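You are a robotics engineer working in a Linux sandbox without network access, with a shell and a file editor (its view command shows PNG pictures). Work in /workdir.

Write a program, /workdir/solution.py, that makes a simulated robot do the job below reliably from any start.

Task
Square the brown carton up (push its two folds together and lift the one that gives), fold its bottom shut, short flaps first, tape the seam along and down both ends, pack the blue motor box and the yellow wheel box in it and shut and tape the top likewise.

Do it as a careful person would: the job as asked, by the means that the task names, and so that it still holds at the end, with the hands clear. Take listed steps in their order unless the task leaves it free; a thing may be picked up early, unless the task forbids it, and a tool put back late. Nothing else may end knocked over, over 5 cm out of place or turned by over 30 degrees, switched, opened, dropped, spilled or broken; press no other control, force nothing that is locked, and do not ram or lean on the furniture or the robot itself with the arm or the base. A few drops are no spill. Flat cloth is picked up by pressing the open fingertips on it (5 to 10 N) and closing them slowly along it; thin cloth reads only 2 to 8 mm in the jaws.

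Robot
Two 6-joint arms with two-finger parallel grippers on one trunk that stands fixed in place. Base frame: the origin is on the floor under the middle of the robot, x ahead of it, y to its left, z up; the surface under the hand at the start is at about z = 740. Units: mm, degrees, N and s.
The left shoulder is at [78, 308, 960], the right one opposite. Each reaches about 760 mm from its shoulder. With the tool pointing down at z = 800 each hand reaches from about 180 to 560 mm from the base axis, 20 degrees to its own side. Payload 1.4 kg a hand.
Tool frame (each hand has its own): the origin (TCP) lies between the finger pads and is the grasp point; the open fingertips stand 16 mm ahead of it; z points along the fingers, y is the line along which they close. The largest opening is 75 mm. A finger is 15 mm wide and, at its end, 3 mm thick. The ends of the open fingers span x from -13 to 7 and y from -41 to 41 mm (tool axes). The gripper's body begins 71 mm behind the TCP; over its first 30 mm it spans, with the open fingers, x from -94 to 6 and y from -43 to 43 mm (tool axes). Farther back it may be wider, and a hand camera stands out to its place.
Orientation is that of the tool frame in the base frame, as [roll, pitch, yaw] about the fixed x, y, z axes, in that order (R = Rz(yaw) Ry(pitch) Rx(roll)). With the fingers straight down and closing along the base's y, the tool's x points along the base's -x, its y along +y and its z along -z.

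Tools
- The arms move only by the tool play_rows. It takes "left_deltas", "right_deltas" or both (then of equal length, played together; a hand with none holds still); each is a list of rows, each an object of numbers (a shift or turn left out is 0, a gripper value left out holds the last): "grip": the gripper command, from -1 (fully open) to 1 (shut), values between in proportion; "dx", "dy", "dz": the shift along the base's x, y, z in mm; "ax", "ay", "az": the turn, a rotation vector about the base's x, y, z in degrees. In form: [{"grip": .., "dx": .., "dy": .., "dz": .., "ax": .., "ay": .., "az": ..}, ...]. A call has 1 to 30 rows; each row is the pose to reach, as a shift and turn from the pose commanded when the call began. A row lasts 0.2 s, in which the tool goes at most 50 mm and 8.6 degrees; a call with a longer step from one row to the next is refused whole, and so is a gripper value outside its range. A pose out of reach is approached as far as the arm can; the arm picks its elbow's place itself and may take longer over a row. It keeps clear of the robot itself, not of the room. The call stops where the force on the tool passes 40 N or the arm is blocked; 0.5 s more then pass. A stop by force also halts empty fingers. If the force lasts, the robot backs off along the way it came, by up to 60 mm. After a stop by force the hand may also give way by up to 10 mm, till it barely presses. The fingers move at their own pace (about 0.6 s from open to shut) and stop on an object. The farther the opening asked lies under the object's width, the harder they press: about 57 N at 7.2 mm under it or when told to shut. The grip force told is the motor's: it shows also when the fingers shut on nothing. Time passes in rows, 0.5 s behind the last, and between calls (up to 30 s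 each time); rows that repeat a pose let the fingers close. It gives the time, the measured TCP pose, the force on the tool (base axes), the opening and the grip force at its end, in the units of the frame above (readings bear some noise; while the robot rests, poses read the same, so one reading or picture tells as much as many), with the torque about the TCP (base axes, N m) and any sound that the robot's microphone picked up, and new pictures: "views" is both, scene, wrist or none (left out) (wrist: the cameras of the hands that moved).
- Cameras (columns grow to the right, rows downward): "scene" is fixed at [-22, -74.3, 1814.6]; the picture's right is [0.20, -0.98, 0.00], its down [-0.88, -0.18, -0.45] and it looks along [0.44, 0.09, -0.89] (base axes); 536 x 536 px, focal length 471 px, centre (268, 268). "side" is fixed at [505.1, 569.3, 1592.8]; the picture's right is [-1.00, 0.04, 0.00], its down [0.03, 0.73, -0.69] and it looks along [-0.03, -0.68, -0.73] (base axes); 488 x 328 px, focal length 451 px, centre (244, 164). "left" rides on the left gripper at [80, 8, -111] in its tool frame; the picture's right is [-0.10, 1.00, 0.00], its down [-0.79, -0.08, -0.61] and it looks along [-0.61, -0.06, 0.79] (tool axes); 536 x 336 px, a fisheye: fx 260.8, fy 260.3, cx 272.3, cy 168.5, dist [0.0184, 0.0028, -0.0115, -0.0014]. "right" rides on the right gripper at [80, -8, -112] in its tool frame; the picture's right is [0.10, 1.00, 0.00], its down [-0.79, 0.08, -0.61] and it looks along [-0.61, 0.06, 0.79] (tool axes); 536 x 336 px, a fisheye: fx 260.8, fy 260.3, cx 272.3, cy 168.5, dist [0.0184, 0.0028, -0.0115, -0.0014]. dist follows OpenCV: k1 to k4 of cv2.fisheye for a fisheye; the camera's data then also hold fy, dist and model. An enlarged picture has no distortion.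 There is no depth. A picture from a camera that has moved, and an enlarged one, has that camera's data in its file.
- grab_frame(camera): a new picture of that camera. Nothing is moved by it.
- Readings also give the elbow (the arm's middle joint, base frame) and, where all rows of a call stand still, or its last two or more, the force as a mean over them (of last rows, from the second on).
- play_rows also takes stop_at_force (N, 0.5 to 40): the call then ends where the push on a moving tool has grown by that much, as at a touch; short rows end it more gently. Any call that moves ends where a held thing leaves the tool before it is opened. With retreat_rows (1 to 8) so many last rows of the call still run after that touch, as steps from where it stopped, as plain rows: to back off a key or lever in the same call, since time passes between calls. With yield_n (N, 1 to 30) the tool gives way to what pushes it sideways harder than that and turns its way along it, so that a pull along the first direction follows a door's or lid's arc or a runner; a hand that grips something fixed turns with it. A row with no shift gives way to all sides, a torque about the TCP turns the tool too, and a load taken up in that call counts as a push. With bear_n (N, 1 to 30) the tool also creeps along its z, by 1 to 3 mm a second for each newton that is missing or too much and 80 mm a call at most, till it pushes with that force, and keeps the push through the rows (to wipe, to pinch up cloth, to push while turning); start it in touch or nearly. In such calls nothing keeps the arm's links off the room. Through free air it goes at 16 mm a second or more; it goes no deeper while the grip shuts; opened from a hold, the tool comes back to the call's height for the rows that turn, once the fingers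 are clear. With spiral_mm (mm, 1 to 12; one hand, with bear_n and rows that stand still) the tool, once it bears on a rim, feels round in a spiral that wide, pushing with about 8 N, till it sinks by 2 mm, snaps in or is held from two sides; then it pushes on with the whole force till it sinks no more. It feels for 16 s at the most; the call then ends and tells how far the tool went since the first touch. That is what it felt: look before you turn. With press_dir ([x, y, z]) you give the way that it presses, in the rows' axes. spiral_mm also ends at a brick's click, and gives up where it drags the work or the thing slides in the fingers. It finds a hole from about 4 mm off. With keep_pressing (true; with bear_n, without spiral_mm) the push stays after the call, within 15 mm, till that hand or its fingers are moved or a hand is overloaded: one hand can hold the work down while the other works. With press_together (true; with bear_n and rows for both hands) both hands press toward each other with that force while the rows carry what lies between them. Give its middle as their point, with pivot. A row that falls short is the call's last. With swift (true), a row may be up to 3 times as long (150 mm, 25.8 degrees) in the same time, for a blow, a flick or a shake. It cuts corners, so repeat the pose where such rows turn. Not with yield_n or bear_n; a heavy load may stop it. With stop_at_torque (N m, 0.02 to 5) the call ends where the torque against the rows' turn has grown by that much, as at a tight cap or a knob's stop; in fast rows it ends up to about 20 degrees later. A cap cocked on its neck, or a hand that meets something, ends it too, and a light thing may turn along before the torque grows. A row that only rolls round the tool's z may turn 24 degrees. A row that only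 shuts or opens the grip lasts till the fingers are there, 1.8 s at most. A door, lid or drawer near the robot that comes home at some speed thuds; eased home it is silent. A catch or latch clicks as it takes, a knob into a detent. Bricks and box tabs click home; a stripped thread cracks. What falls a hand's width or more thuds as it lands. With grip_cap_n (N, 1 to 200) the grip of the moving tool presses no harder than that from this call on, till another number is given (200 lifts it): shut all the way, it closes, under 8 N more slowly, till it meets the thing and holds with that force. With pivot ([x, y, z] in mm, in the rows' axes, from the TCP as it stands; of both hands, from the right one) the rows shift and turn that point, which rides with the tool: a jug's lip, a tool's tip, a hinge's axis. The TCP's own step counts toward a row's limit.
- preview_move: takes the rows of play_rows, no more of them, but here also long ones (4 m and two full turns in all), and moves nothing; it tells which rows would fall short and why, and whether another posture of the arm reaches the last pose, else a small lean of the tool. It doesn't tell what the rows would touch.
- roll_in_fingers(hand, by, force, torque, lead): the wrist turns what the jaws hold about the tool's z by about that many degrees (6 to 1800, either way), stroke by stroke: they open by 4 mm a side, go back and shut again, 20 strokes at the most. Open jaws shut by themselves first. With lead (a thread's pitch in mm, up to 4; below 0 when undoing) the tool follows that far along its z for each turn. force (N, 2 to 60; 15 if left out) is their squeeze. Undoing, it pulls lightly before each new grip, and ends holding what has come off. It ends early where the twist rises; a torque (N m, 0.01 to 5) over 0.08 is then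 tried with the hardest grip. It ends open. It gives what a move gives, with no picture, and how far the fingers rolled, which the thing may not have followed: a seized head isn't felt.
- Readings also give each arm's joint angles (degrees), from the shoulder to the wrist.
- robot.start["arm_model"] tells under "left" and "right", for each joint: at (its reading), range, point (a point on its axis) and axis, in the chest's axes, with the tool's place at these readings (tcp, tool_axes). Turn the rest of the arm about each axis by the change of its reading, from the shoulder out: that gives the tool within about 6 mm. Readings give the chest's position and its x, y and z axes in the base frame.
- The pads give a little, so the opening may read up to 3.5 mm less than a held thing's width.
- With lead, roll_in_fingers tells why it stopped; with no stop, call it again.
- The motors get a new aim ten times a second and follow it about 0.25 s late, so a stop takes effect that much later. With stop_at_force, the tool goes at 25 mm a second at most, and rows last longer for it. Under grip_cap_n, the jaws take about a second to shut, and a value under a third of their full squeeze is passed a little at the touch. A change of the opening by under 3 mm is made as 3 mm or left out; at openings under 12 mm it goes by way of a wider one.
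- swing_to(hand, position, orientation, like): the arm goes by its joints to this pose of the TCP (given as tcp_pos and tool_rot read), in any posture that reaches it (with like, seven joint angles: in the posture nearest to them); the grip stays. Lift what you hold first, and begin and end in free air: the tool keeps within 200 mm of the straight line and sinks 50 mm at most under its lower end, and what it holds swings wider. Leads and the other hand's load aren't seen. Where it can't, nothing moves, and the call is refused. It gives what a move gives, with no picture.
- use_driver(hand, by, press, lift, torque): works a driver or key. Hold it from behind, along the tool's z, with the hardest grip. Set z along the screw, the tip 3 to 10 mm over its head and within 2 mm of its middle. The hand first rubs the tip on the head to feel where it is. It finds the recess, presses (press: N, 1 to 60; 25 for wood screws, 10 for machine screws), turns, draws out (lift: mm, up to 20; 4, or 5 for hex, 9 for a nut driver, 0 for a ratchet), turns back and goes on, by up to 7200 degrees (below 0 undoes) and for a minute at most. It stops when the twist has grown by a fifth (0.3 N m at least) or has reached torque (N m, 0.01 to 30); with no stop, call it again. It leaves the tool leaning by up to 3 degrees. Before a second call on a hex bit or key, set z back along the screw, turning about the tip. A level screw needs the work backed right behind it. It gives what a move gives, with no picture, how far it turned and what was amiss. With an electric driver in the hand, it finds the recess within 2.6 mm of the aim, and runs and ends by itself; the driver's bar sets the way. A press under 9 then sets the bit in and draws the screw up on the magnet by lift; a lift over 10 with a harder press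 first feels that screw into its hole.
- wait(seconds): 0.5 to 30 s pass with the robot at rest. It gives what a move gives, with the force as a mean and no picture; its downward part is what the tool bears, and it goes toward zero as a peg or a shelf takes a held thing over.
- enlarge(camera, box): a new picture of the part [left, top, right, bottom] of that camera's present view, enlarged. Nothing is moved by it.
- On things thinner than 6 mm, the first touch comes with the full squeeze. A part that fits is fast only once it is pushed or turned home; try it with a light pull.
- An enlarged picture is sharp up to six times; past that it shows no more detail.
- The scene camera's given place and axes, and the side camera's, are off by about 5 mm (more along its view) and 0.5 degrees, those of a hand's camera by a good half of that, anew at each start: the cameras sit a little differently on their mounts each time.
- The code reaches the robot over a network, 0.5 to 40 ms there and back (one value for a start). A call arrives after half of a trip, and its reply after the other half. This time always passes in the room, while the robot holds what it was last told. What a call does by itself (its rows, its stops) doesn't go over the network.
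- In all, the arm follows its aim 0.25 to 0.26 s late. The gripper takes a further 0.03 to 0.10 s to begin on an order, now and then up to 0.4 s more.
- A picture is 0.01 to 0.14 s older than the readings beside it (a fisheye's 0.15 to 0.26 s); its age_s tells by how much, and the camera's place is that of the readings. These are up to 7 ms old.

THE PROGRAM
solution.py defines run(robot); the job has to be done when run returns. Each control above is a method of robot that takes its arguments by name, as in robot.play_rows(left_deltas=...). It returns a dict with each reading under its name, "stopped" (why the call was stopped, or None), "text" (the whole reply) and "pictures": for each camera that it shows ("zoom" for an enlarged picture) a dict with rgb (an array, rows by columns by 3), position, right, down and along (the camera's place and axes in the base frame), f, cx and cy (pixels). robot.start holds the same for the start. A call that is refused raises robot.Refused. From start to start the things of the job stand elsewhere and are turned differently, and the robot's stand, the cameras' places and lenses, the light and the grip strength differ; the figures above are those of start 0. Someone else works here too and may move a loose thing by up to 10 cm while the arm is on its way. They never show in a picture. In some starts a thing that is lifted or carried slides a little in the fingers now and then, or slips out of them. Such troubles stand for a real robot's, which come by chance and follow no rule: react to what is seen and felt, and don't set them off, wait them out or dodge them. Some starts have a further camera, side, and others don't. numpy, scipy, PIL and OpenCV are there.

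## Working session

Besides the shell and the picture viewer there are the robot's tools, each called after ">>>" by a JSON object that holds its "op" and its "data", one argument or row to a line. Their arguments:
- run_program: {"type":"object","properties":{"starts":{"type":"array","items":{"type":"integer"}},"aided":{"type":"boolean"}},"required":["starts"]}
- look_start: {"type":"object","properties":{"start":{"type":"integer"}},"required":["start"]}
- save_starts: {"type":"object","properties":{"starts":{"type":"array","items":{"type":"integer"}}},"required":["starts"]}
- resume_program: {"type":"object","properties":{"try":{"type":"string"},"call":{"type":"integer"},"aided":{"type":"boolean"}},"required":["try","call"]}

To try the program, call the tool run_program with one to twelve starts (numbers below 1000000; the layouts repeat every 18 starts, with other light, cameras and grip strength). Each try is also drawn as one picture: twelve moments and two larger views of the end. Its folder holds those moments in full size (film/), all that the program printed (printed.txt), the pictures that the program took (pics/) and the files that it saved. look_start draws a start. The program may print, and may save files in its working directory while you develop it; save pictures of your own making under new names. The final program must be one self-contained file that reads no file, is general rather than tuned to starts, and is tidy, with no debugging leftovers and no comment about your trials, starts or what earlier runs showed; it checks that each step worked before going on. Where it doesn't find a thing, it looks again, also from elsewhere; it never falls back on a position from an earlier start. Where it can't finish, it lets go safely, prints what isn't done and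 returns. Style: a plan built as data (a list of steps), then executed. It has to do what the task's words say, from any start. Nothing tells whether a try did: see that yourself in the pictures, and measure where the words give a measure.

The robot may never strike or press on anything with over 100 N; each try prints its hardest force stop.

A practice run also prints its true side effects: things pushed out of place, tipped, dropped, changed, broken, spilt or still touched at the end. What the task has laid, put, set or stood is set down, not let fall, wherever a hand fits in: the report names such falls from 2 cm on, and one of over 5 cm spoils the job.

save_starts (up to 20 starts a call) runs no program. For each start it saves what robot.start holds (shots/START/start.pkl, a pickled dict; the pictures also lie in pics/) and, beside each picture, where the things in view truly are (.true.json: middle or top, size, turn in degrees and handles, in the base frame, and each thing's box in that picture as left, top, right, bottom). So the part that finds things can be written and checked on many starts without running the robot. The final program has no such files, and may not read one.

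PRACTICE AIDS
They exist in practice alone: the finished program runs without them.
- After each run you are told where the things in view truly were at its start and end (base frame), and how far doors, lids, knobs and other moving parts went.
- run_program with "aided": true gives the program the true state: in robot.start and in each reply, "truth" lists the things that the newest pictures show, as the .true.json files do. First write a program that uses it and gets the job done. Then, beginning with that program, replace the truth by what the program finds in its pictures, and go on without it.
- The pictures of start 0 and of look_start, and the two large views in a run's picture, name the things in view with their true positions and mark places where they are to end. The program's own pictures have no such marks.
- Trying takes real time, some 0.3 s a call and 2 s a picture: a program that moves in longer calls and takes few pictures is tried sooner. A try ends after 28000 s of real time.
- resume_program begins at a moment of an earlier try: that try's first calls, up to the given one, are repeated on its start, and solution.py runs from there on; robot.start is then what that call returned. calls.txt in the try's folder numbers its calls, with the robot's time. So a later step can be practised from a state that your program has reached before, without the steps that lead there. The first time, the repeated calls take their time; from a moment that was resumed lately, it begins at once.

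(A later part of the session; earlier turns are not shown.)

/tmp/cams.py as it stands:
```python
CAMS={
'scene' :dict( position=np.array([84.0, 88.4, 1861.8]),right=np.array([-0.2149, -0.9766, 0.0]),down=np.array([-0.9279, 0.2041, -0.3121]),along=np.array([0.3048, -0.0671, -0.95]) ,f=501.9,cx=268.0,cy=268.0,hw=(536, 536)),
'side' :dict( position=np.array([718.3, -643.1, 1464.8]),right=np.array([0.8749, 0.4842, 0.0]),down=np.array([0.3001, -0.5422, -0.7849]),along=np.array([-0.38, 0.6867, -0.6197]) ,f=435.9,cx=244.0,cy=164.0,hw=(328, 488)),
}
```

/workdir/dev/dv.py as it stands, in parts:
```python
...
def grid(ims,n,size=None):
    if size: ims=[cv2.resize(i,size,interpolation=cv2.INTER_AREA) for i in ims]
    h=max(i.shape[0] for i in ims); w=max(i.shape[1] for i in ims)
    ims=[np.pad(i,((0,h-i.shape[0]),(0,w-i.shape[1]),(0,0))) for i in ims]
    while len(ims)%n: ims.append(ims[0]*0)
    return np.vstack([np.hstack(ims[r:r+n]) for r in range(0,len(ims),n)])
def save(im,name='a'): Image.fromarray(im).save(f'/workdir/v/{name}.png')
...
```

View /workdir/v/a.png

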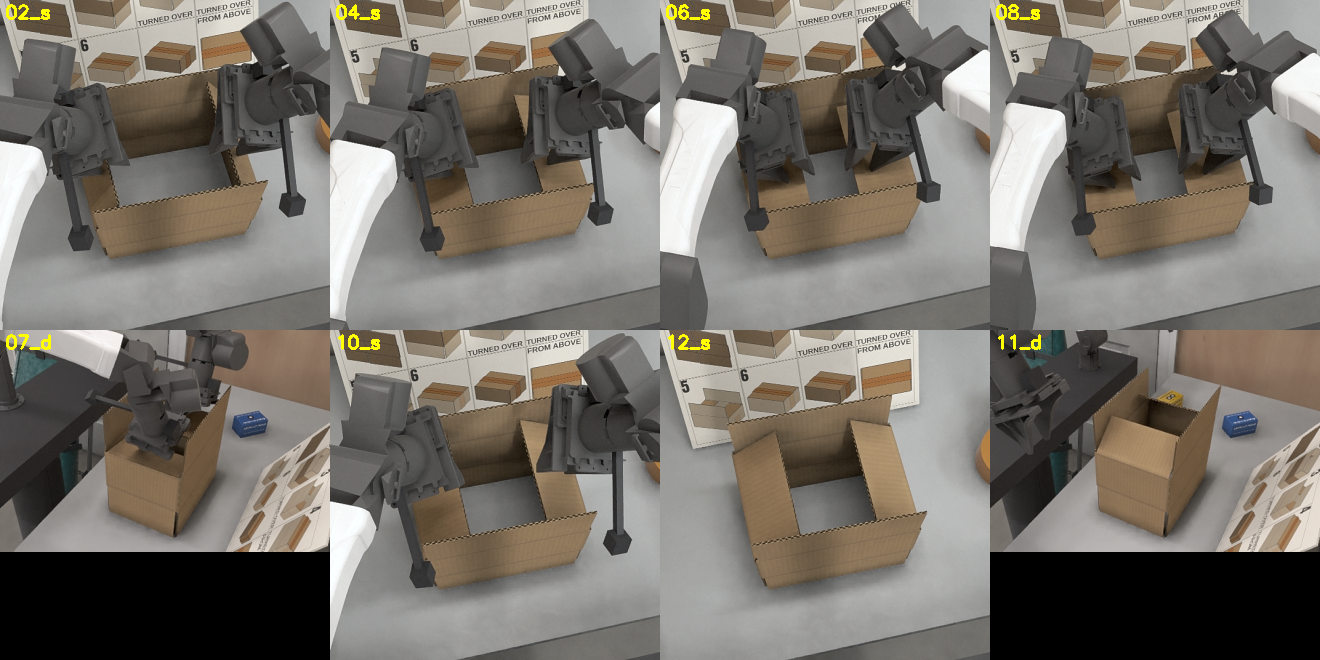

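```bash
cd /workdir; ls dev runs; cat dev/kin.py dev/xb.py dev/mk.sh dev/show.py
```

```text
dev:
cam.py
dv.py
e1.py
e10.py
e2.py
e3.py
e4.py
e5.py
e6.py
e7.py
e8.py
e9.py
kin.py
mk.sh
sheet.py
show.py
t2.py
t_kin.py
xb.py

runs:
002_start9
004_start9
005_start9
006_start9
007_start9
008_start9
009_start9
010_start9
011_start9
012_start9
013_start9
014_start9
015_start9
016_start9
017_start9
018_start9
019_start9
020_start9
021_start9
022_start9
023_start9
024_start9
025_start9
026_start9
027_start9
028_start9
import math
import numpy as np
from scipy.spatial.transform import Rotation

D2R = math.pi / 180
UP = np.array([0.0, 0.0, 1.0])


def vec(*a):
    return np.array(a, float)


def unit(v):
    v = np.asarray(v, float)
    return v / (np.linalg.norm(v) + 1e-12)


def rot(axis, deg):
    x, y, z = unit(axis)
    c, s = math.cos(deg * D2R), math.sin(deg * D2R)
    k = 1 - c
    return np.array([[c + x * x * k, x * y * k - z * s, x * z * k + y * s],
                     [y * x * k + z * s, c + y * y * k, y * z * k - x * s],
                     [z * x * k - y * s, z * y * k + x * s, c + z * z * k]])


def rotvec(R):
    return Rotation.from_matrix(R).as_rotvec() / D2R


def from_rotvec(v):
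    return Rotation.from_rotvec(np.asarray(v, float) * D2R).as_matrix()


def from_rpy(a):
    return Rotation.from_euler('xyz', a, degrees=True).as_matrix()


def to_rpy(R):
    return Rotation.from_matrix(R).as_euler('xyz', degrees=True)


def axes(z, x):
    """Tool orientation with the fingers along z and the camera side towards x."""
    z = unit(z)
    x = unit(np.asarray(x, float) - z * np.dot(x, z))
    return np.column_stack([x, np.cross(z, x), z])


SIDE = {'left': 1.0, 'right': -1.0}
LO = vec(-148, -88, 2, -88, 2, -118)
HI = vec(173, 118, 175, 88, 178, 118)
L_UP, L_FORE, A_FORE, L_WRIST, L_TOOL, X_TOOL = 264.0, 252.2, 13.76, 74.0, 166.1, 44.5


def fk(hand, q, links=False):
    s = SIDE[hand]
    az = -s * q[0] * D2R
    r = vec(math.cos(az), math.sin(az), 0)
    t = vec(-math.sin(az), math.cos(az), 0)
    d = lambda a: r * math.sin(a * D2R) + UP * math.cos(a * D2R)
    sh = vec(60, 300 * s, 960) + 20 * r
    el = sh + L_UP * d(q[1])
    w1 = el + L_FORE * d(q[1] + q[2] - A_FORE)
    p = q[1] + q[2] + q[3]
    w2 = w1 + L_WRIST * d(p)
    R = np.column_stack([d(p + 90), t, d(p)])
    R = R @ rot((1, 0, 0), -s * (q[4] - 90)) @ rot((0, 0, 1), -s * q[5])
    tcp = w2 + R @ vec(X_TOOL, 0, L_TOOL)
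    return (tcp, R, [sh, el, w1, w2]) if links else (tcp, R)


def ik(hand, p, R):
    """Joint angles (elbow up) for a tool pose and their least distance from a limit, in degrees."""
    s = SIDE[hand]
    w2 = p - R @ vec(X_TOOL, 0, L_TOOL) - vec(60, 300 * s, 960)
    az = math.atan2(w2[1], w2[0])
    r = vec(math.cos(az), math.sin(az), 0)
    t = vec(-math.sin(az), math.cos(az), 0)
    z = R[:, 2]
    lat = math.asin(max(-1, min(1, z @ t))) / D2R
    pitch = math.atan2(z @ r, z[2]) / D2R % 360
    rad = w2 @ r - 20 - L_WRIST * math.sin(pitch * D2R)
    h = w2[2] - L_WRIST * math.cos(pitch * D2R)
    dist = math.hypot(rad, h)
    c = (dist ** 2 - L_UP ** 2 - L_FORE ** 2) / (2 * L_UP * L_FORE)
    bend = math.acos(max(-1, min(1, c)))
    q1 = (math.atan2(rad, h) - math.atan2(L_FORE * math.sin(bend), L_UP + L_FORE * math.cos(bend))) / D2R
    q2 = bend / D2R + A_FORE
    xn = r * math.cos(pitch * D2R) - UP * math.sin(pitch * D2R)
    roll = math.atan2(np.cross(xn, R[:, 0]) @ z, xn @ R[:, 0]) / D2R
    q = vec(-s * az / D2R, q1, q2, pitch - q1 - q2, 90 + s * lat, -s * roll)
    margin = min((q - LO).min(), (HI - q).min(), (L_UP + L_FORE - dist) * 0.6)
    return q, margin


STIFFNESS = vec(245, 240, 135, 17, 15, 10)


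def loaded(hand, p, R, force, at=None):
    """The pose to command so that the soft arm rests at (p, R) while it pushes with force at the point at."""
    q = ik(hand, p, R)[0]
    p0, R0 = fk(hand, q)
    local = R.T @ ((p + R[:, 2] * 16 if at is None else at) - p)
    J = np.zeros((3, 6))
    for i in range(6):
        p1, R1 = fk(hand, q + np.eye(6)[i] * 0.01)
        J[:, i] = (p1 + R1 @ local - p0 - R0 @ local) / (10 * D2R)
    p1, R1 = fk(hand, q + J.T @ np.asarray(force, float) / STIFFNESS / D2R)
    return p + p1 - p0, R1 @ R0.T @ R
from PIL import Image
import json
np.set_printoptions(precision=1,suppress=True,linewidth=170)
class X:
    """experiment helper"""
    def __init__(s,robot,cmd=None):
        s.r=robot; s.last=dict(robot.start); s.n=0
        s.cmd={h:s.pose(h) for h in SIDE}
        if cmd: s.cmd.update(cmd)
        s.T={}
        s.tr(robot.start)
    def tr(s,r):
        if r.get('truth'): s.T={t['name']:t for t in r['truth']}
    def pose(s,h): return np.array(s.last[h+'_tcp_pos'],float),from_rpy(s.last[h+'_tool_rot'])
    def upd(s,r):
        s.last.update(r); s.tr(r); return r
    def st(s,tag,hs=('left','right')):
        o=tag
        for h in hs:
            p,R=s.pose(h)
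            o+=f" |{h[0]} p{p} e{p-s.cmd[h][0]} r{rotvec(R@s.cmd[h][1].T)} F{np.array(s.last[h+'_contact_force'])} w{s.last[h+'_width']:.1f}"
        if s.last.get('stopped'): o+=' STOP '+str(s.last['stopped'])[11:110].replace('the force on the tool ','').replace('changed by as much as was asked; the commanded pose now','touch')[:70]
        snd=[l for l in s.last['text'].split('\n') if not l.startswith(('t:','left_','right_','chest','left joints allow','right joints allow','stopped in')) and l!='taken' and 'times; it has' not in l]
        print(o,*snd)
    def go(s,tag='',v=30,w=6,hold=0,quiet=False,**kw):
        """left/right = list of (p,R[,grip]) way points"""
        W={h:kw.pop(h) for h in SIDE if h in kw}
        W={h:(x if isinstance(x,list) else [x]) for h,x in W.items()}
        cur={h:s.cmd[h] for h in W}; rows={h:[] for h in W}
        for k in range(max(len(x) for x in W.values())):
            T={h:x[min(k,len(x)-1)] for h,x in W.items()}
            T={h:(cur[h][0] if t[0] is None else np.array(t[0],float),cur[h][1] if t[1] is None else t[1],t[2] if len(t)>2 else None) for h,t in T.items()}
            n=max(1,*[int(np.ceil(max(np.linalg.norm(T[h][0]-cur[h][0])/v,np.linalg.norm(rotvec(T[h][1]@cur[h][1].T))/w))) for h in W])
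            for h in W:
                rv=rotvec(T[h][1]@cur[h][1].T)
                for i in range(1,n+1): rows[h].append((cur[h][0]+(T[h][0]-cur[h][0])*i/n,from_rotvec(rv*i/n)@cur[h][1],T[h][2]))
                cur[h]=T[h][:2]
        for h in W: rows[h]+=[rows[h][-1]]*hold
        N=len(rows[h])
        for h in W:
            m=min(((ik(h,p,R)[1],i) for i,(p,R,g) in enumerate(rows[h])))
            if m[0]<0: print('  IK!',tag,h,m,ik(h,*rows[h][m[1]][:2])[0])
        for a in range(0,N,30):
            args={}
            for h in W:
                out=[]
                for p,R,g in rows[h][a:a+30]:
                    d=p-s.cmd[h][0]; rv=rotvec(R@s.cmd[h][1].T)
                    row=dict(zip(('dx','dy','dz','ax','ay','az'),[round(float(x),3) for x in (*d,*rv)]))
                    if g is not None: row['grip']=float(g)
                    out.append(row)
                args[h+'_deltas']=out
            r=s.upd(s.r.play_rows(**args,**kw))
            for h in W: s.cmd[h]=rows[h][a:a+30][-1][:2]
            if r['stopped'] or 'out of reach' in r['text']:
                if not (quiet and 'as was asked' in str(r['stopped'])): s.st(tag,W)
                for h in (SIDE if 'measured one' in r['text'] else W): s.cmd[h]=s.pose(h)
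                return r
        if not quiet: s.st(tag,W)
        return r
    def grip(s,h,g,**kw): return s.go('grip',**{h:(None,None,g)},hold=1,**kw)
    def shot(s,cam,name,at=None,size=300):
        if at is None: r=s.r.grab_frame(camera=cam); p=r['pictures'][cam]
        else:
            if cam in SIDE: c=s.r.grab_frame(camera=cam)['pictures'][cam]
            else: c=CAMS[cam]
            px,z=project(c,at); hs=size/2*c['f']/z; H,Wd=(c['rgb'].shape[:2] if 'rgb' in c else c['hw'])
            hs=min(hs,H/2-1); px=np.clip(px,[hs,hs],[Wd-hs,H-hs])
            r=s.r.enlarge(camera=cam,box=[int(px[0]-hs),int(px[1]-hs),int(px[0]+hs),int(px[1]+hs)]); p=r['pictures']['zoom']
        s.tr(r); s.n+=1
        Image.fromarray(p['rgb']).save(f'x{s.n:02d}_{name}.png')
        return p
    def ang(s,k='wall'):
        for n,t in s.T.items():
            if k=='wall' and n.endswith((' left wall',' right wall')): return t['now']
            if k=='wall' and n.endswith('back wall'): return 180-t['now']
            if n.endswith(k): return t['now']
    def angles(s):
        print('   ',' '.join(''.join(w[0] for w in k.split()[2:])+':%d'%t['now'] for k,t in sorted(s.T.items()) if 'now' in t),[ (k,t.get('centre'),t.get('yaw'),t.get('tilt')) for k,t in s.T.items() if k in('brown carton',)])
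def tipat(p,R): return np.array(p,float)-R@vec(0,0,16),R
def down(az,tilt=0,tdir=None):
    """fingers down, camera side towards azimuth az; tilted so that the fingers point towards tdir"""
    R=axes(-UP,(math.cos(az*D2R),math.sin(az*D2R),0))
    if tilt: R=rot((math.sin(tdir*D2R),-math.cos(tdir*D2R),0),tilt)@R
    return R
def fit(h,p,R,m=4):
    """tip pose, pitched outward as little as the joints need"""
    p=np.array(p,float); r=unit((p-vec(60,300*SIDE[h],0))*(1,1,0)); ax=np.cross(r,UP)
    for a in range(0,60,2):
        for sg in (1,-1):
            T=tipat(p,rot(ax,a*sg)@R)
            if ik(h,*T)[1]>m: return T
    print('nofit',h,p); return tipat(p,R)
def settle(x,h,p,n=2,**kw):
    """bring the reading onto p"""
    for i in range(n):
        e=np.array(p)-x.pose(h)[0]
        if abs(e[2])<0.5 and np.linalg.norm(e)<2: break
        x.go('s',**{h:(x.cmd[h][0]+e,None)},quiet=True,**kw)
def ctr(x):
    """flat carton: y of the left fold, x of wall"""
    for n,off in (('brown carton',120),('brown carton left wall',85),('brown carton back wall',290),('brown carton right wall',325)):
        if n in x.T: c=x.T[n]['centre']; return c[0],c[1]+off
#!/bin/bash
# mk.sh EXP START
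cd /workdir
python3 - <<P > /tmp/cams.py
import pickle
s=pickle.load(open('shots/$2/start.pkl','rb'))
print('CAMS={')
for c in ('scene','side'):
    p=s['pictures'][c]
    print(repr(c),':dict(',','.join(f"{k}=np.array({p[k].tolist()})" for k in ('position','right','down','along')),f",f={p['f']},cx={p['cx']},cy={p['cy']},hw={p['rgb'].shape[:2]}),")
print('}')
P
cat dev/kin.py dev/cam.py /tmp/cams.py dev/xb.py dev/$1.py > solution.py
exec(open('/workdir/dev/dv.py').read())
d=lastrun(); n=int(sys.argv[1]) if len(sys.argv)>1 else 3; sz=int(sys.argv[2]) if len(sys.argv)>2 else 450
fs=sorted(glob.glob(d+'/x*.png'))
if len(sys.argv)>3: fs=[fs[int(i)-1] for i in sys.argv[3].split(',')]
ims=[]
for f in fs:
    im=np.array(Image.open(f).convert('RGB')); k=sz/max(im.shape[:2]); im=cv2.resize(im,None,fx=k,fy=k,interpolation=cv2.INTER_AREA)
    im=(255*(im/255.)**0.8).astype(np.uint8)
    ims.append(label(im,os.path.basename(f)[1:-4]))
save(grid(ims,n))
```

```bash
cd /workdir; cat dev/e9.py dev/e10.py dev/e3.py; tail -25 runs/028_start9/calls.txt | cut -c1-200; cat dev/cam.py dev/dv.py
```

```text
def run(robot):
    x=X(robot)
    def look(at=(430,40,850),size=600):
        x.shot('side','d',at=at,size=size); T=dict(x.T); x.shot('scene','s',at=at,size=size); x.T={**T,**x.T}; x.angles()
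    a=vec(0,1,0); n=vec(1,0,0)
    def pin(h,P,phi,gap,F=0,cone=14):
        s=-SIDE[h]
        if h=='left': phi+=20
        d=n*math.sin(phi*D2R)-UP*math.cos(phi*D2R); z=s*a*math.cos(cone*D2R)+d*math.sin(cone*D2R)
        return (*loaded(h,*tipat(P-s*a*(121+gap),axes(z,-n)),s*a*F),1)
    def both(*ws): return {h:[pin(h,*w) for w in ws] for h in SIDE}
    P=vec(394,72,829)
    x.go('a',right=[((400,-130,960),down(180,20,90),1),pin('right',P+(0,0,80),30,40)],left=[((400,330,930),down(180),1),pin('left',P+(0,0,80),30,25)],quiet=True)
    x.go('b',**both((P,30,18)))
    x.go('c',**both((P,30,0),(P,30,0,3)),v=6); look()
    x.go('d',**both((P+(0,-10,40),30,0,3),(P+(10,-50,125),30,0,3)),v=10); look()
    x.go('d',**both((P+(40,-60,105),30,0,3),(P+(50,-60,82),30,0,3)),v=10); look()
    x.go('g',**both((P+(50,-60,82),30,0,0),(P+(50,-60,82),30,30,0)),v=8)
    x.go('a',right=((330,-260,1000),down(180,20,0)),left=((330,300,1000),down(180,20,0))); look()
def run(robot):
    x=X(robot)
    def look(at=(436,8,900),size=500):
        x.shot('side','d',at=at,size=size); T=dict(x.T); x.shot('scene','s',at=at,size=size); x.T={**T,**x.T}; x.angles()
    C=vec(436,8,0); a=unit((13,244,0)); n=vec(a[1],-a[0],0)
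    def sf(h,phi,s_=66,gap=0,F=2.5,t=25,pitch=15):
        s=SIDE[h]; i=-s*a
        z=unit(-UP+i*math.tan(t*D2R)+n*math.tan(pitch*D2R)); R=axes(z,-n)
        e=UP*math.cos(phi*D2R)+i*math.sin(phi*D2R); m=i*math.cos(phi*D2R)-UP*math.sin(phi*D2R)
        P=C-i*120+UP*923+e*s_-m*(4+gap)-n*22
        y=R[:,1]*np.sign(R[:,1]@i)
        return (*loaded(h,P+y*20-z*16,R,m*F,P),-0.07)
    def both(*ws): return {h:[sf(h,*w) for w in ws] for h in SIDE}
    x.go('a',**both((0,120,25,0,25,25)),quiet=True)
    x.go('a',**both((0,68,14,0)),quiet=True)
    x.go('b',**both((0,68,0,0),(15,68),(30,68)),v=8); look()
    x.go('b',**both((45,66),(60,62)),v=8); look()
    x.go('b',**both((75,58,0,3,25,5),(90,52,0,3,25,0)),v=8); look()
    x.go('b',**both((107,48,0,4,25,0)),v=8); look()
    x.go('b',**both((60,55,0,0),(20,110,0,0,25,25)),v=15); look()
    x.go('a',right=((330,-260,1050),down(180,30,0)),left=((330,300,1050),down(180,30,0))); look()
def run(robot):
    x=X(robot)
    def look(): x.shot('scene','s',at=(430,50,800),size=600); x.angles()
    def low(p,R): return np.array(p,float)-R@vec(0,-37.5,16),R
    x.go('a',left=((430,240,900),down(180),1),right=((430,-190,900),down(180),-1),quiet=True)
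    RL=down(180,35,-90); RR=down(180,22,90)
    cx,yl=430,205; yr=yl-410
    x.go('b',left=tipat((cx,yl+14,765),RL),right=low((cx,yr-14,765),RR),quiet=True)
    x.go('t',left=tipat((cx,yl+14,735),RL),right=low((cx,yr-14,735),RR),v=6,quiet=True)
    tl,tr=x.pose('left')[0],x.pose('right')[0]
    pl,pr=tl+(0,0,2),tr+(0,0,9.5)
    x.go('u',left=(pl+(0,0,.7),RL),right=(pr+(0,0,.7),RR),quiet=True)
    x.go('in',left=(pl+(0,-20,.7),RL),right=(pr+(0,20,.7),RR),v=4,quiet=True)
    x.go('push',left=[(pl+(0,-28,1),RL),(pl+(0,-48,1),RL)],right=[(pr+(0,30,20),RR),(pr+(0,54,25),RR)],v=5)
    look()
    def cor(a,dy=0,dz=0): return low((430,-35-170*math.cos(a*D2R)+dy,744+170*math.sin(a*D2R)+dz),RR)
    x.go('arc',left=(pl+(0,-25,0),RL),right=cor(25,20,0),v=8); look()
    for a,dy,dz in ((45,5,-5),(65,-3,-15),(85,-5,-26),(102,-3,-30)):
        x.go('arc%d'%a,right=cor(a,dy,dz),v=8)
    look()
    x.go('press',right=cor(102,-3,-40),v=4)
    x.go('lout',left=[(pl+(0,50,10),RL),((400,400,930),down(180))],quiet=True); look()
    for a in (120,135,150):
        x.go('arc%d'%a,right=cor(a,-3-0.6*(a-102),-40),v=8); look()
    x.go('up',right=[cor(a,-3-0.6*(a-102),-40+(150-a)) for a in (135,120,105,90)],v=10); look()
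36 48.3 s enlarge
37 50.0 s play_rows
38 53.3 s play_rows
39 53.3 s enlarge
40 53.4 s enlarge
41 55.3 s play_rows
42 56.2 s play_rows
43 58.4 s play_rows
44 58.4 s enlarge
45 58.4 s enlarge
46 60.3 s play_rows
47 60.3 s enlarge
48 60.4 s enlarge
49 62.2 s play_rows
50 62.2 s enlarge
51 62.3 s enlarge
52 63.6 s play_rows
53 63.6 s enlarge
54 63.7 s enlarge
55 66.1 s play_rows
56 66.1 s enlarge
57 66.2 s enlarge
58 68.5 s play_rows
59 68.5 s enlarge
60 68.6 s enlarge
import cv2


def project(pic, pts):
    """Pixels of base-frame points in a picture, and their depth."""
    d = np.asarray(pts, float) - pic['position']
    x, y, z = d @ pic['right'], d @ pic['down'], d @ pic['along']
    if pic.get('model') == 'fisheye':
        r = np.hypot(x, y) + 1e-9
        a = np.arctan2(r, z)
        k = pic['dist']
        a = a * (1 + k[0] * a ** 2 + k[1] * a ** 4 + k[2] * a ** 6 + k[3] * a ** 8)
        x, y = x * a / r, y * a / r
    else:
        x, y = x / np.maximum(z, 1e-3), y / np.maximum(z, 1e-3)
    return np.stack([pic['cx'] + pic['f'] * x - 0.5, pic['cy'] + pic.get('fy', pic['f']) * y - 0.5], -1), z


def rays(pic, px):
    px = np.asarray(px, float)
    x = (px[..., 0] + 0.5 - pic['cx']) / pic['f']
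    y = (px[..., 1] + 0.5 - pic['cy']) / pic.get('fy', pic['f'])
    z = np.ones_like(x)
    if pic.get('model') == 'fisheye':
        r = np.hypot(x, y) + 1e-9
        a, k = r.copy(), pic['dist']
        for _ in range(8):
            a = r / (1 + k[0] * a ** 2 + k[1] * a ** 4 + k[2] * a ** 6 + k[3] * a ** 8)
        x, y, z = x / r * np.sin(a), y / r * np.sin(a), np.cos(a)
    d = x[..., None] * pic['right'] + y[..., None] * pic['down'] + z[..., None] * pic['along']
    return d / np.linalg.norm(d, axis=-1, keepdims=True)


def on_level(pic, px, z):
    d = rays(pic, px)
    return pic['position'] + d * ((z - pic['position'][2]) / d[..., 2])[..., None]


def sample(pic, pts, image=None):
    px, depth = project(pic, pts)
    px[depth <= 0] = -9
    px = px.astype(np.float32)
    return cv2.remap(pic['rgb'] if image is None else image, px[..., 0], px[..., 1], cv2.INTER_LINEAR)
import sys,pickle,json,glob,os
exec(open('/workdir/dev/kin.py').read()); exec(open('/workdir/dev/cam.py').read())
from PIL import Image
np.set_printoptions(precision=1,suppress=True,linewidth=170)
def start(i): return pickle.load(open(f'/workdir/shots/{i}/start.pkl','rb'))
def truth(i):
    T={}
    for j in (i,i%18,i%18+18):
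        for f in glob.glob(f'/workdir/shots/{j}/pics/*.true.json'):
            for t in json.load(open(f))['things']: T.setdefault(t['name'],t)
    return T
def loadpic(path):
    p=json.load(open(path[:-4]+'.json'))
    for k in ('position','right','down','along','dist'):
        if k in p: p[k]=np.array(p[k])
    p['rgb']=np.array(Image.open(path).convert('RGB')); return p
def grid(ims,n,size=None):
    if size: ims=[cv2.resize(i,size,interpolation=cv2.INTER_AREA) for i in ims]
    h=max(i.shape[0] for i in ims); w=max(i.shape[1] for i in ims)
    ims=[np.pad(i,((0,h-i.shape[0]),(0,w-i.shape[1]),(0,0))) for i in ims]
    while len(ims)%n: ims.append(ims[0]*0)
    return np.vstack([np.hstack(ims[r:r+n]) for r in range(0,len(ims),n)])
def save(im,name='a'): Image.fromarray(im).save(f'/workdir/v/{name}.png')
def label(im,t): cv2.putText(im,str(t),(5,18),0,0.6,(255,255,0),2); return im
def topview(p,z,x0=-200,x1=1000,y0=-800,y1=800,s=3.0):
    X,Y=np.meshgrid(np.arange(x1,x0,-s),np.arange(y1,y0,-s),indexing='ij')
    im=sample(p,np.stack([X,Y,X*0+z],-1)).copy()
    for x in range(int(np.ceil(x0/100))*100,x1+1,100):
        for y in range(int(np.ceil(y0/100))*100,y1+1,100):
            cv2.circle(im,(int((y1-y)/s),int((x1-x)/s)),2 if (x==0 or y==0) else 1,(255,0,0) if (x==0 or y==0) else (0,255,255),-1)
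    return im
def lastrun(k=1): return sorted(glob.glob('/workdir/runs/*'),key=lambda d:int(os.path.basename(d).split('_')[0]))[-k]
```

```bash
cd /workdir; python3 dev/show.py 2 600 13,14 2>&1; ls runs/028_start9 runs/028_start9/film; tail -8 runs/028_start9/printed.txt | cut -c1-400; cat shots/9/pics/*scene.true.json | python3 -c "
import json,sys
for t in json.load(sys.stdin)['things']: print(t)"
```

```text
Traceback (most recent call last):
  File "/workdir/dev/show.py", line 4, in <module>
    if len(sys.argv)>3: fs=[fs[int(i)-1] for i in sys.argv[3].split(',')]
                            ~~^^^^^^^^^^
IndexError: list index out of range
runs/028_start9:
calls.txt
film
film.png
pics
printed.txt
solution.py
x01_d.png
x02_s.png
x03_d.png
x04_s.png
x05_d.png
x06_s.png
x07_d.png
x08_s.png
x09_d.png
x10_s.png
x11_d.png
x12_s.png

runs/028_start9/film:
00_53s.png
01_53s.png
02_58s.png
03_58s.png
04_58s.png
05_58s.png
06_64s.png
07_64s.png
08_64s.png
09_64s.png
10_69s.png
11_69s.png
b |l p[419.6  61.7 950.7] e[ 2.4 -6.4  5.2] r[-2.2  0.1  0.4] F[-6.9 -0.2  1.9] w39.6 |r p[411.6 -41.9 952.3] e[0.9 8.1 7.1] r[ 2.8 -0.1 -0.5] F[-5.3  0.3  2.5] w39.6 stops so far: 2, the hardest at 47 N
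    bbf:-1 btf:0 bw:87 fbf:-1 ftf:0 lbf:89 ltf:1 lw:92 rbf:85 rtf:0 rw:92 [('brown carton', [350.0, 9.0, 876.0], -91.0, 90)]
b |l p[419.2  67.4 933.5] e[ 1.9 -9.3  4.6] r[-2.7  0.2  0.4] F[ 7.6 -4.1  3.9] w39.6 |r p[411.4 -47.6 937.1] e[ 1.9 11.2  8.6] r[ 3.3 -0.1 -0.2] F[4.2 4.9 4.5] w39.6 stops so far: 2, the hardest at 47 N
    bbf:-1 btf:0 bw:87 fbf:-1 ftf:0 lbf:107 ltf:1 lw:92 rbf:102 rtf:0 rw:92 [('brown carton', [350.0, 9.0, 876.0], -91.0, 90)]
b |l p[ 411.1   84.6 1049.7] e[-0.7  1.   0.2] r[ 0.1  0.3 -0.2] F[ 5.6 -1.2  2.3] w39.9 |r p[ 404.4  -64.7 1050.5] e[ 0.5 -0.1  1. ] r[ 0.1  0.1 -0. ] F[2.2 0.5 1. ] w39.9 stops so far: 2, the hardest at 47 N
    bbf:-1 btf:0 bw:88 fbf:-1 ftf:0 lbf:54 ltf:1 lw:92 rbf:51 rtf:0 rw:92 [('brown carton', [350.0, 9.0, 876.0], -91.0, 90)]
a |l p[ 330.6  302.1 1049.8] e[ 0.6  2.1 -0.2] r[0.2 0.1 0.2] F[2.  0.9 1.7] w39.9 |r p[ 330.3 -260.1 1048.7] e[ 0.3 -0.1 -1.3] r[ 0.3 -0.  -0.2] F[3.7 1.6 1.7] w39.9 stops so far: 2, the hardest at 47 N
    bbf:-1 btf:0 bw:88 fbf:-1 ftf:0 lbf:54 ltf:1 lw:92 rbf:51 rtf:0 rw:92 [('brown carton', [350.0, 9.0, 876.0], -91.0, 90)]
{'name': 'blue motor box', 'centre': [545.0, 365.0, 764.0], 'size': [85.0, 52.0, 48.0], 'yaw': -132.0, 'tilt': 0, 'foot_top_z': [740.0, 788.0], 'box': [84, 235, 132, 276]}
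{'name': 'brown carton inside', 'top': [385.0, 85.0, 828.0], 'size': [228.0, 158.0], 'yaw': -90.0}
{'name': 'yellow wheel box', 'centre': [311.0, 380.0, 760.0], 'size': [75.0, 50.0, 40.0], 'yaw': 75.0, 'tilt': 0, 'foot_top_z': [740.0, 780.0], 'box': [93, 343, 136, 370]}
{'name': 'red tape gun', 'centre': [454.0, -346.0, 769.0], 'size': [307.0, 125.0, 58.0], 'yaw': 10.0, 'tilt': 0, 'foot_top_z': [740.0, 798.0], 'handles': [[365.0, -379.0, 769.0]], 'box': [380, 162, 459, 287]}
{'name': 'brown carton right bottom flap', 'centre': [340.0, -120.0, 745.0], 'handles': [[305.0, -93.0, 744.0]], 'moves': 'turns', 'axis': [0.0, 1.0, -0.03], 'pivot': [383.0, -120.0, 745.0], 'now': -0.0, 'shut_open': [90.0, 0.0]}
{'name': 'brown carton right wall', 'centre': [430.0, -120.0, 745.0], 'moves': 'turns', 'axis': [-1.0, 0.0, 0.0], 'pivot': [430.0, -35.0, 743.0], 'now': 2.0, 'shut_open': [90.0, 0.0]}
{'name': 'brown carton back bottom flap', 'centre': [336.0, -85.0, 752.0], 'handles': [[301.0, -124.0, 752.0]], 'moves': 'turns', 'axis': [0.0, -1.0, 0.0], 'pivot': [379.0, -85.0, 752.0], 'now': 0.0, 'shut_open': [90.0, 0.0], 'box': [265, 274, 374, 331]}
{'name': 'brown carton back wall', 'centre': [430.0, -85.0, 752.0], 'moves': 'turns', 'axis': [-1.0, 0.0, 0.0], 'pivot': [430.0, -205.0, 750.0], 'now': 178.0, 'shut_open': [90.0, 0.0], 'box': [254, 233, 365, 296]}
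{'name': 'brown carton right top flap', 'centre': [520.0, -120.0, 745.0], 'handles': [[555.0, -120.0, 745.0]], 'moves': 'turns', 'axis': [0.0, -1.0, 0.03], 'pivot': [477.0, -120.0, 745.0], 'now': -0.0, 'shut_open': [90.0, 0.0]}
{'name': 'brown carton back top flap', 'centre': [524.0, -85.0, 752.0], 'handles': [[559.0, -85.0, 752.0]], 'moves': 'turns', 'axis': [0.0, 1.0, 0.0], 'pivot': [481.0, -85.0, 752.0], 'now': 0.0, 'shut_open': [90.0, 0.0], 'box': [248, 201, 352, 253]}
```

View /workdir/start0/pics/000_scene.png

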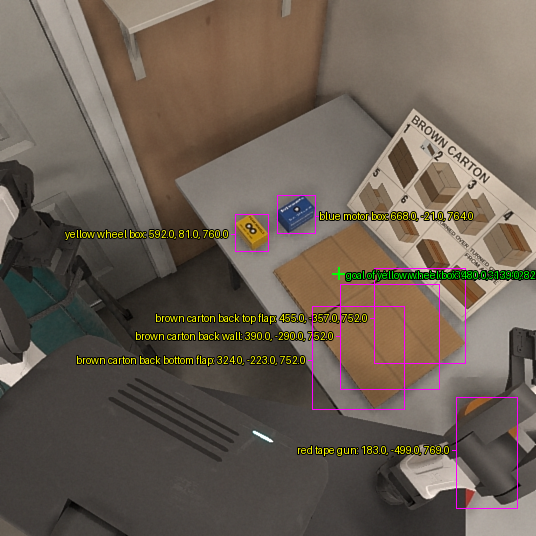

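```bash
cd /workdir; ls v; ls runs/002_start9 runs/004_start9 runs/005_start9 runs/002_start9/pics | head -80
```

```text
a.png
b.png
sheet0.png
sheet1.png
runs/002_start9:
b1.png
b2.png
b3.png
b4.png
calls.txt
carton.png
film
film.png
gun.png
pics
printed.txt
solution.py

runs/002_start9/pics:
000_left.json
000_left.png
000_right.json
000_right.png
000_scene.json
000_scene.png
000_side.json
000_side.png
001_zoom.json
001_zoom.png
002_zoom.json
002_zoom.png
003_zoom.json
003_zoom.png
004_zoom.json
004_zoom.png
005_zoom.json
005_zoom.png
006_zoom.json
006_zoom.png
007_side.json
007_side.png

runs/004_start9:
calls.txt
film
film.png
pics
printed.txt
solution.py
x01_gun1.png
x02_gun2.png
x03_gun2w.png
x04_gun3.png
x05_gun4.png
x06_gripL.png
x07_gripL.png
x08_gun5.png
x09_gun6.png

runs/005_start9:
calls.txt
film
film.png
pics
printed.txt
solution.py
x01_s.png
x02_l.png
x03_r.png
x04_s.png
x05_s.png
x06_s.png
x07_s.png
x08_s.png
x09_s.png
x10_s.png
```

```bash
cd /workdir; python3 - <<'P'
exec(open('dev/dv.py').read())
ims=[np.array(Image.open(f'runs/002_start9/b{i}.png').convert('RGB')) for i in (1,2,3,4)]
print([i.shape for i in ims])
save(grid(ims,2,(560,int(560*ims[0].shape[0]/ims[0].shape[1]))),'a')
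fs=sorted(glob.glob('runs/004_start9/x*gun*.png'))
ims=[np.array(Image.open(f).convert('RGB')) for f in fs]
print([i.shape for i in ims])
ims=[cv2.resize(i,None,fx=450/max(i.shape[:2]),fy=450/max(i.shape[:2])) for i in ims]
save(grid(ims,4),'b')
P
```

```text
[(536, 536, 3), (536, 536, 3), (536, 536, 3), (536, 536, 3)]
[(536, 536, 3), (536, 536, 3), (336, 536, 3), (536, 536, 3), (536, 536, 3), (536, 536, 3), (328, 488, 3)]
```

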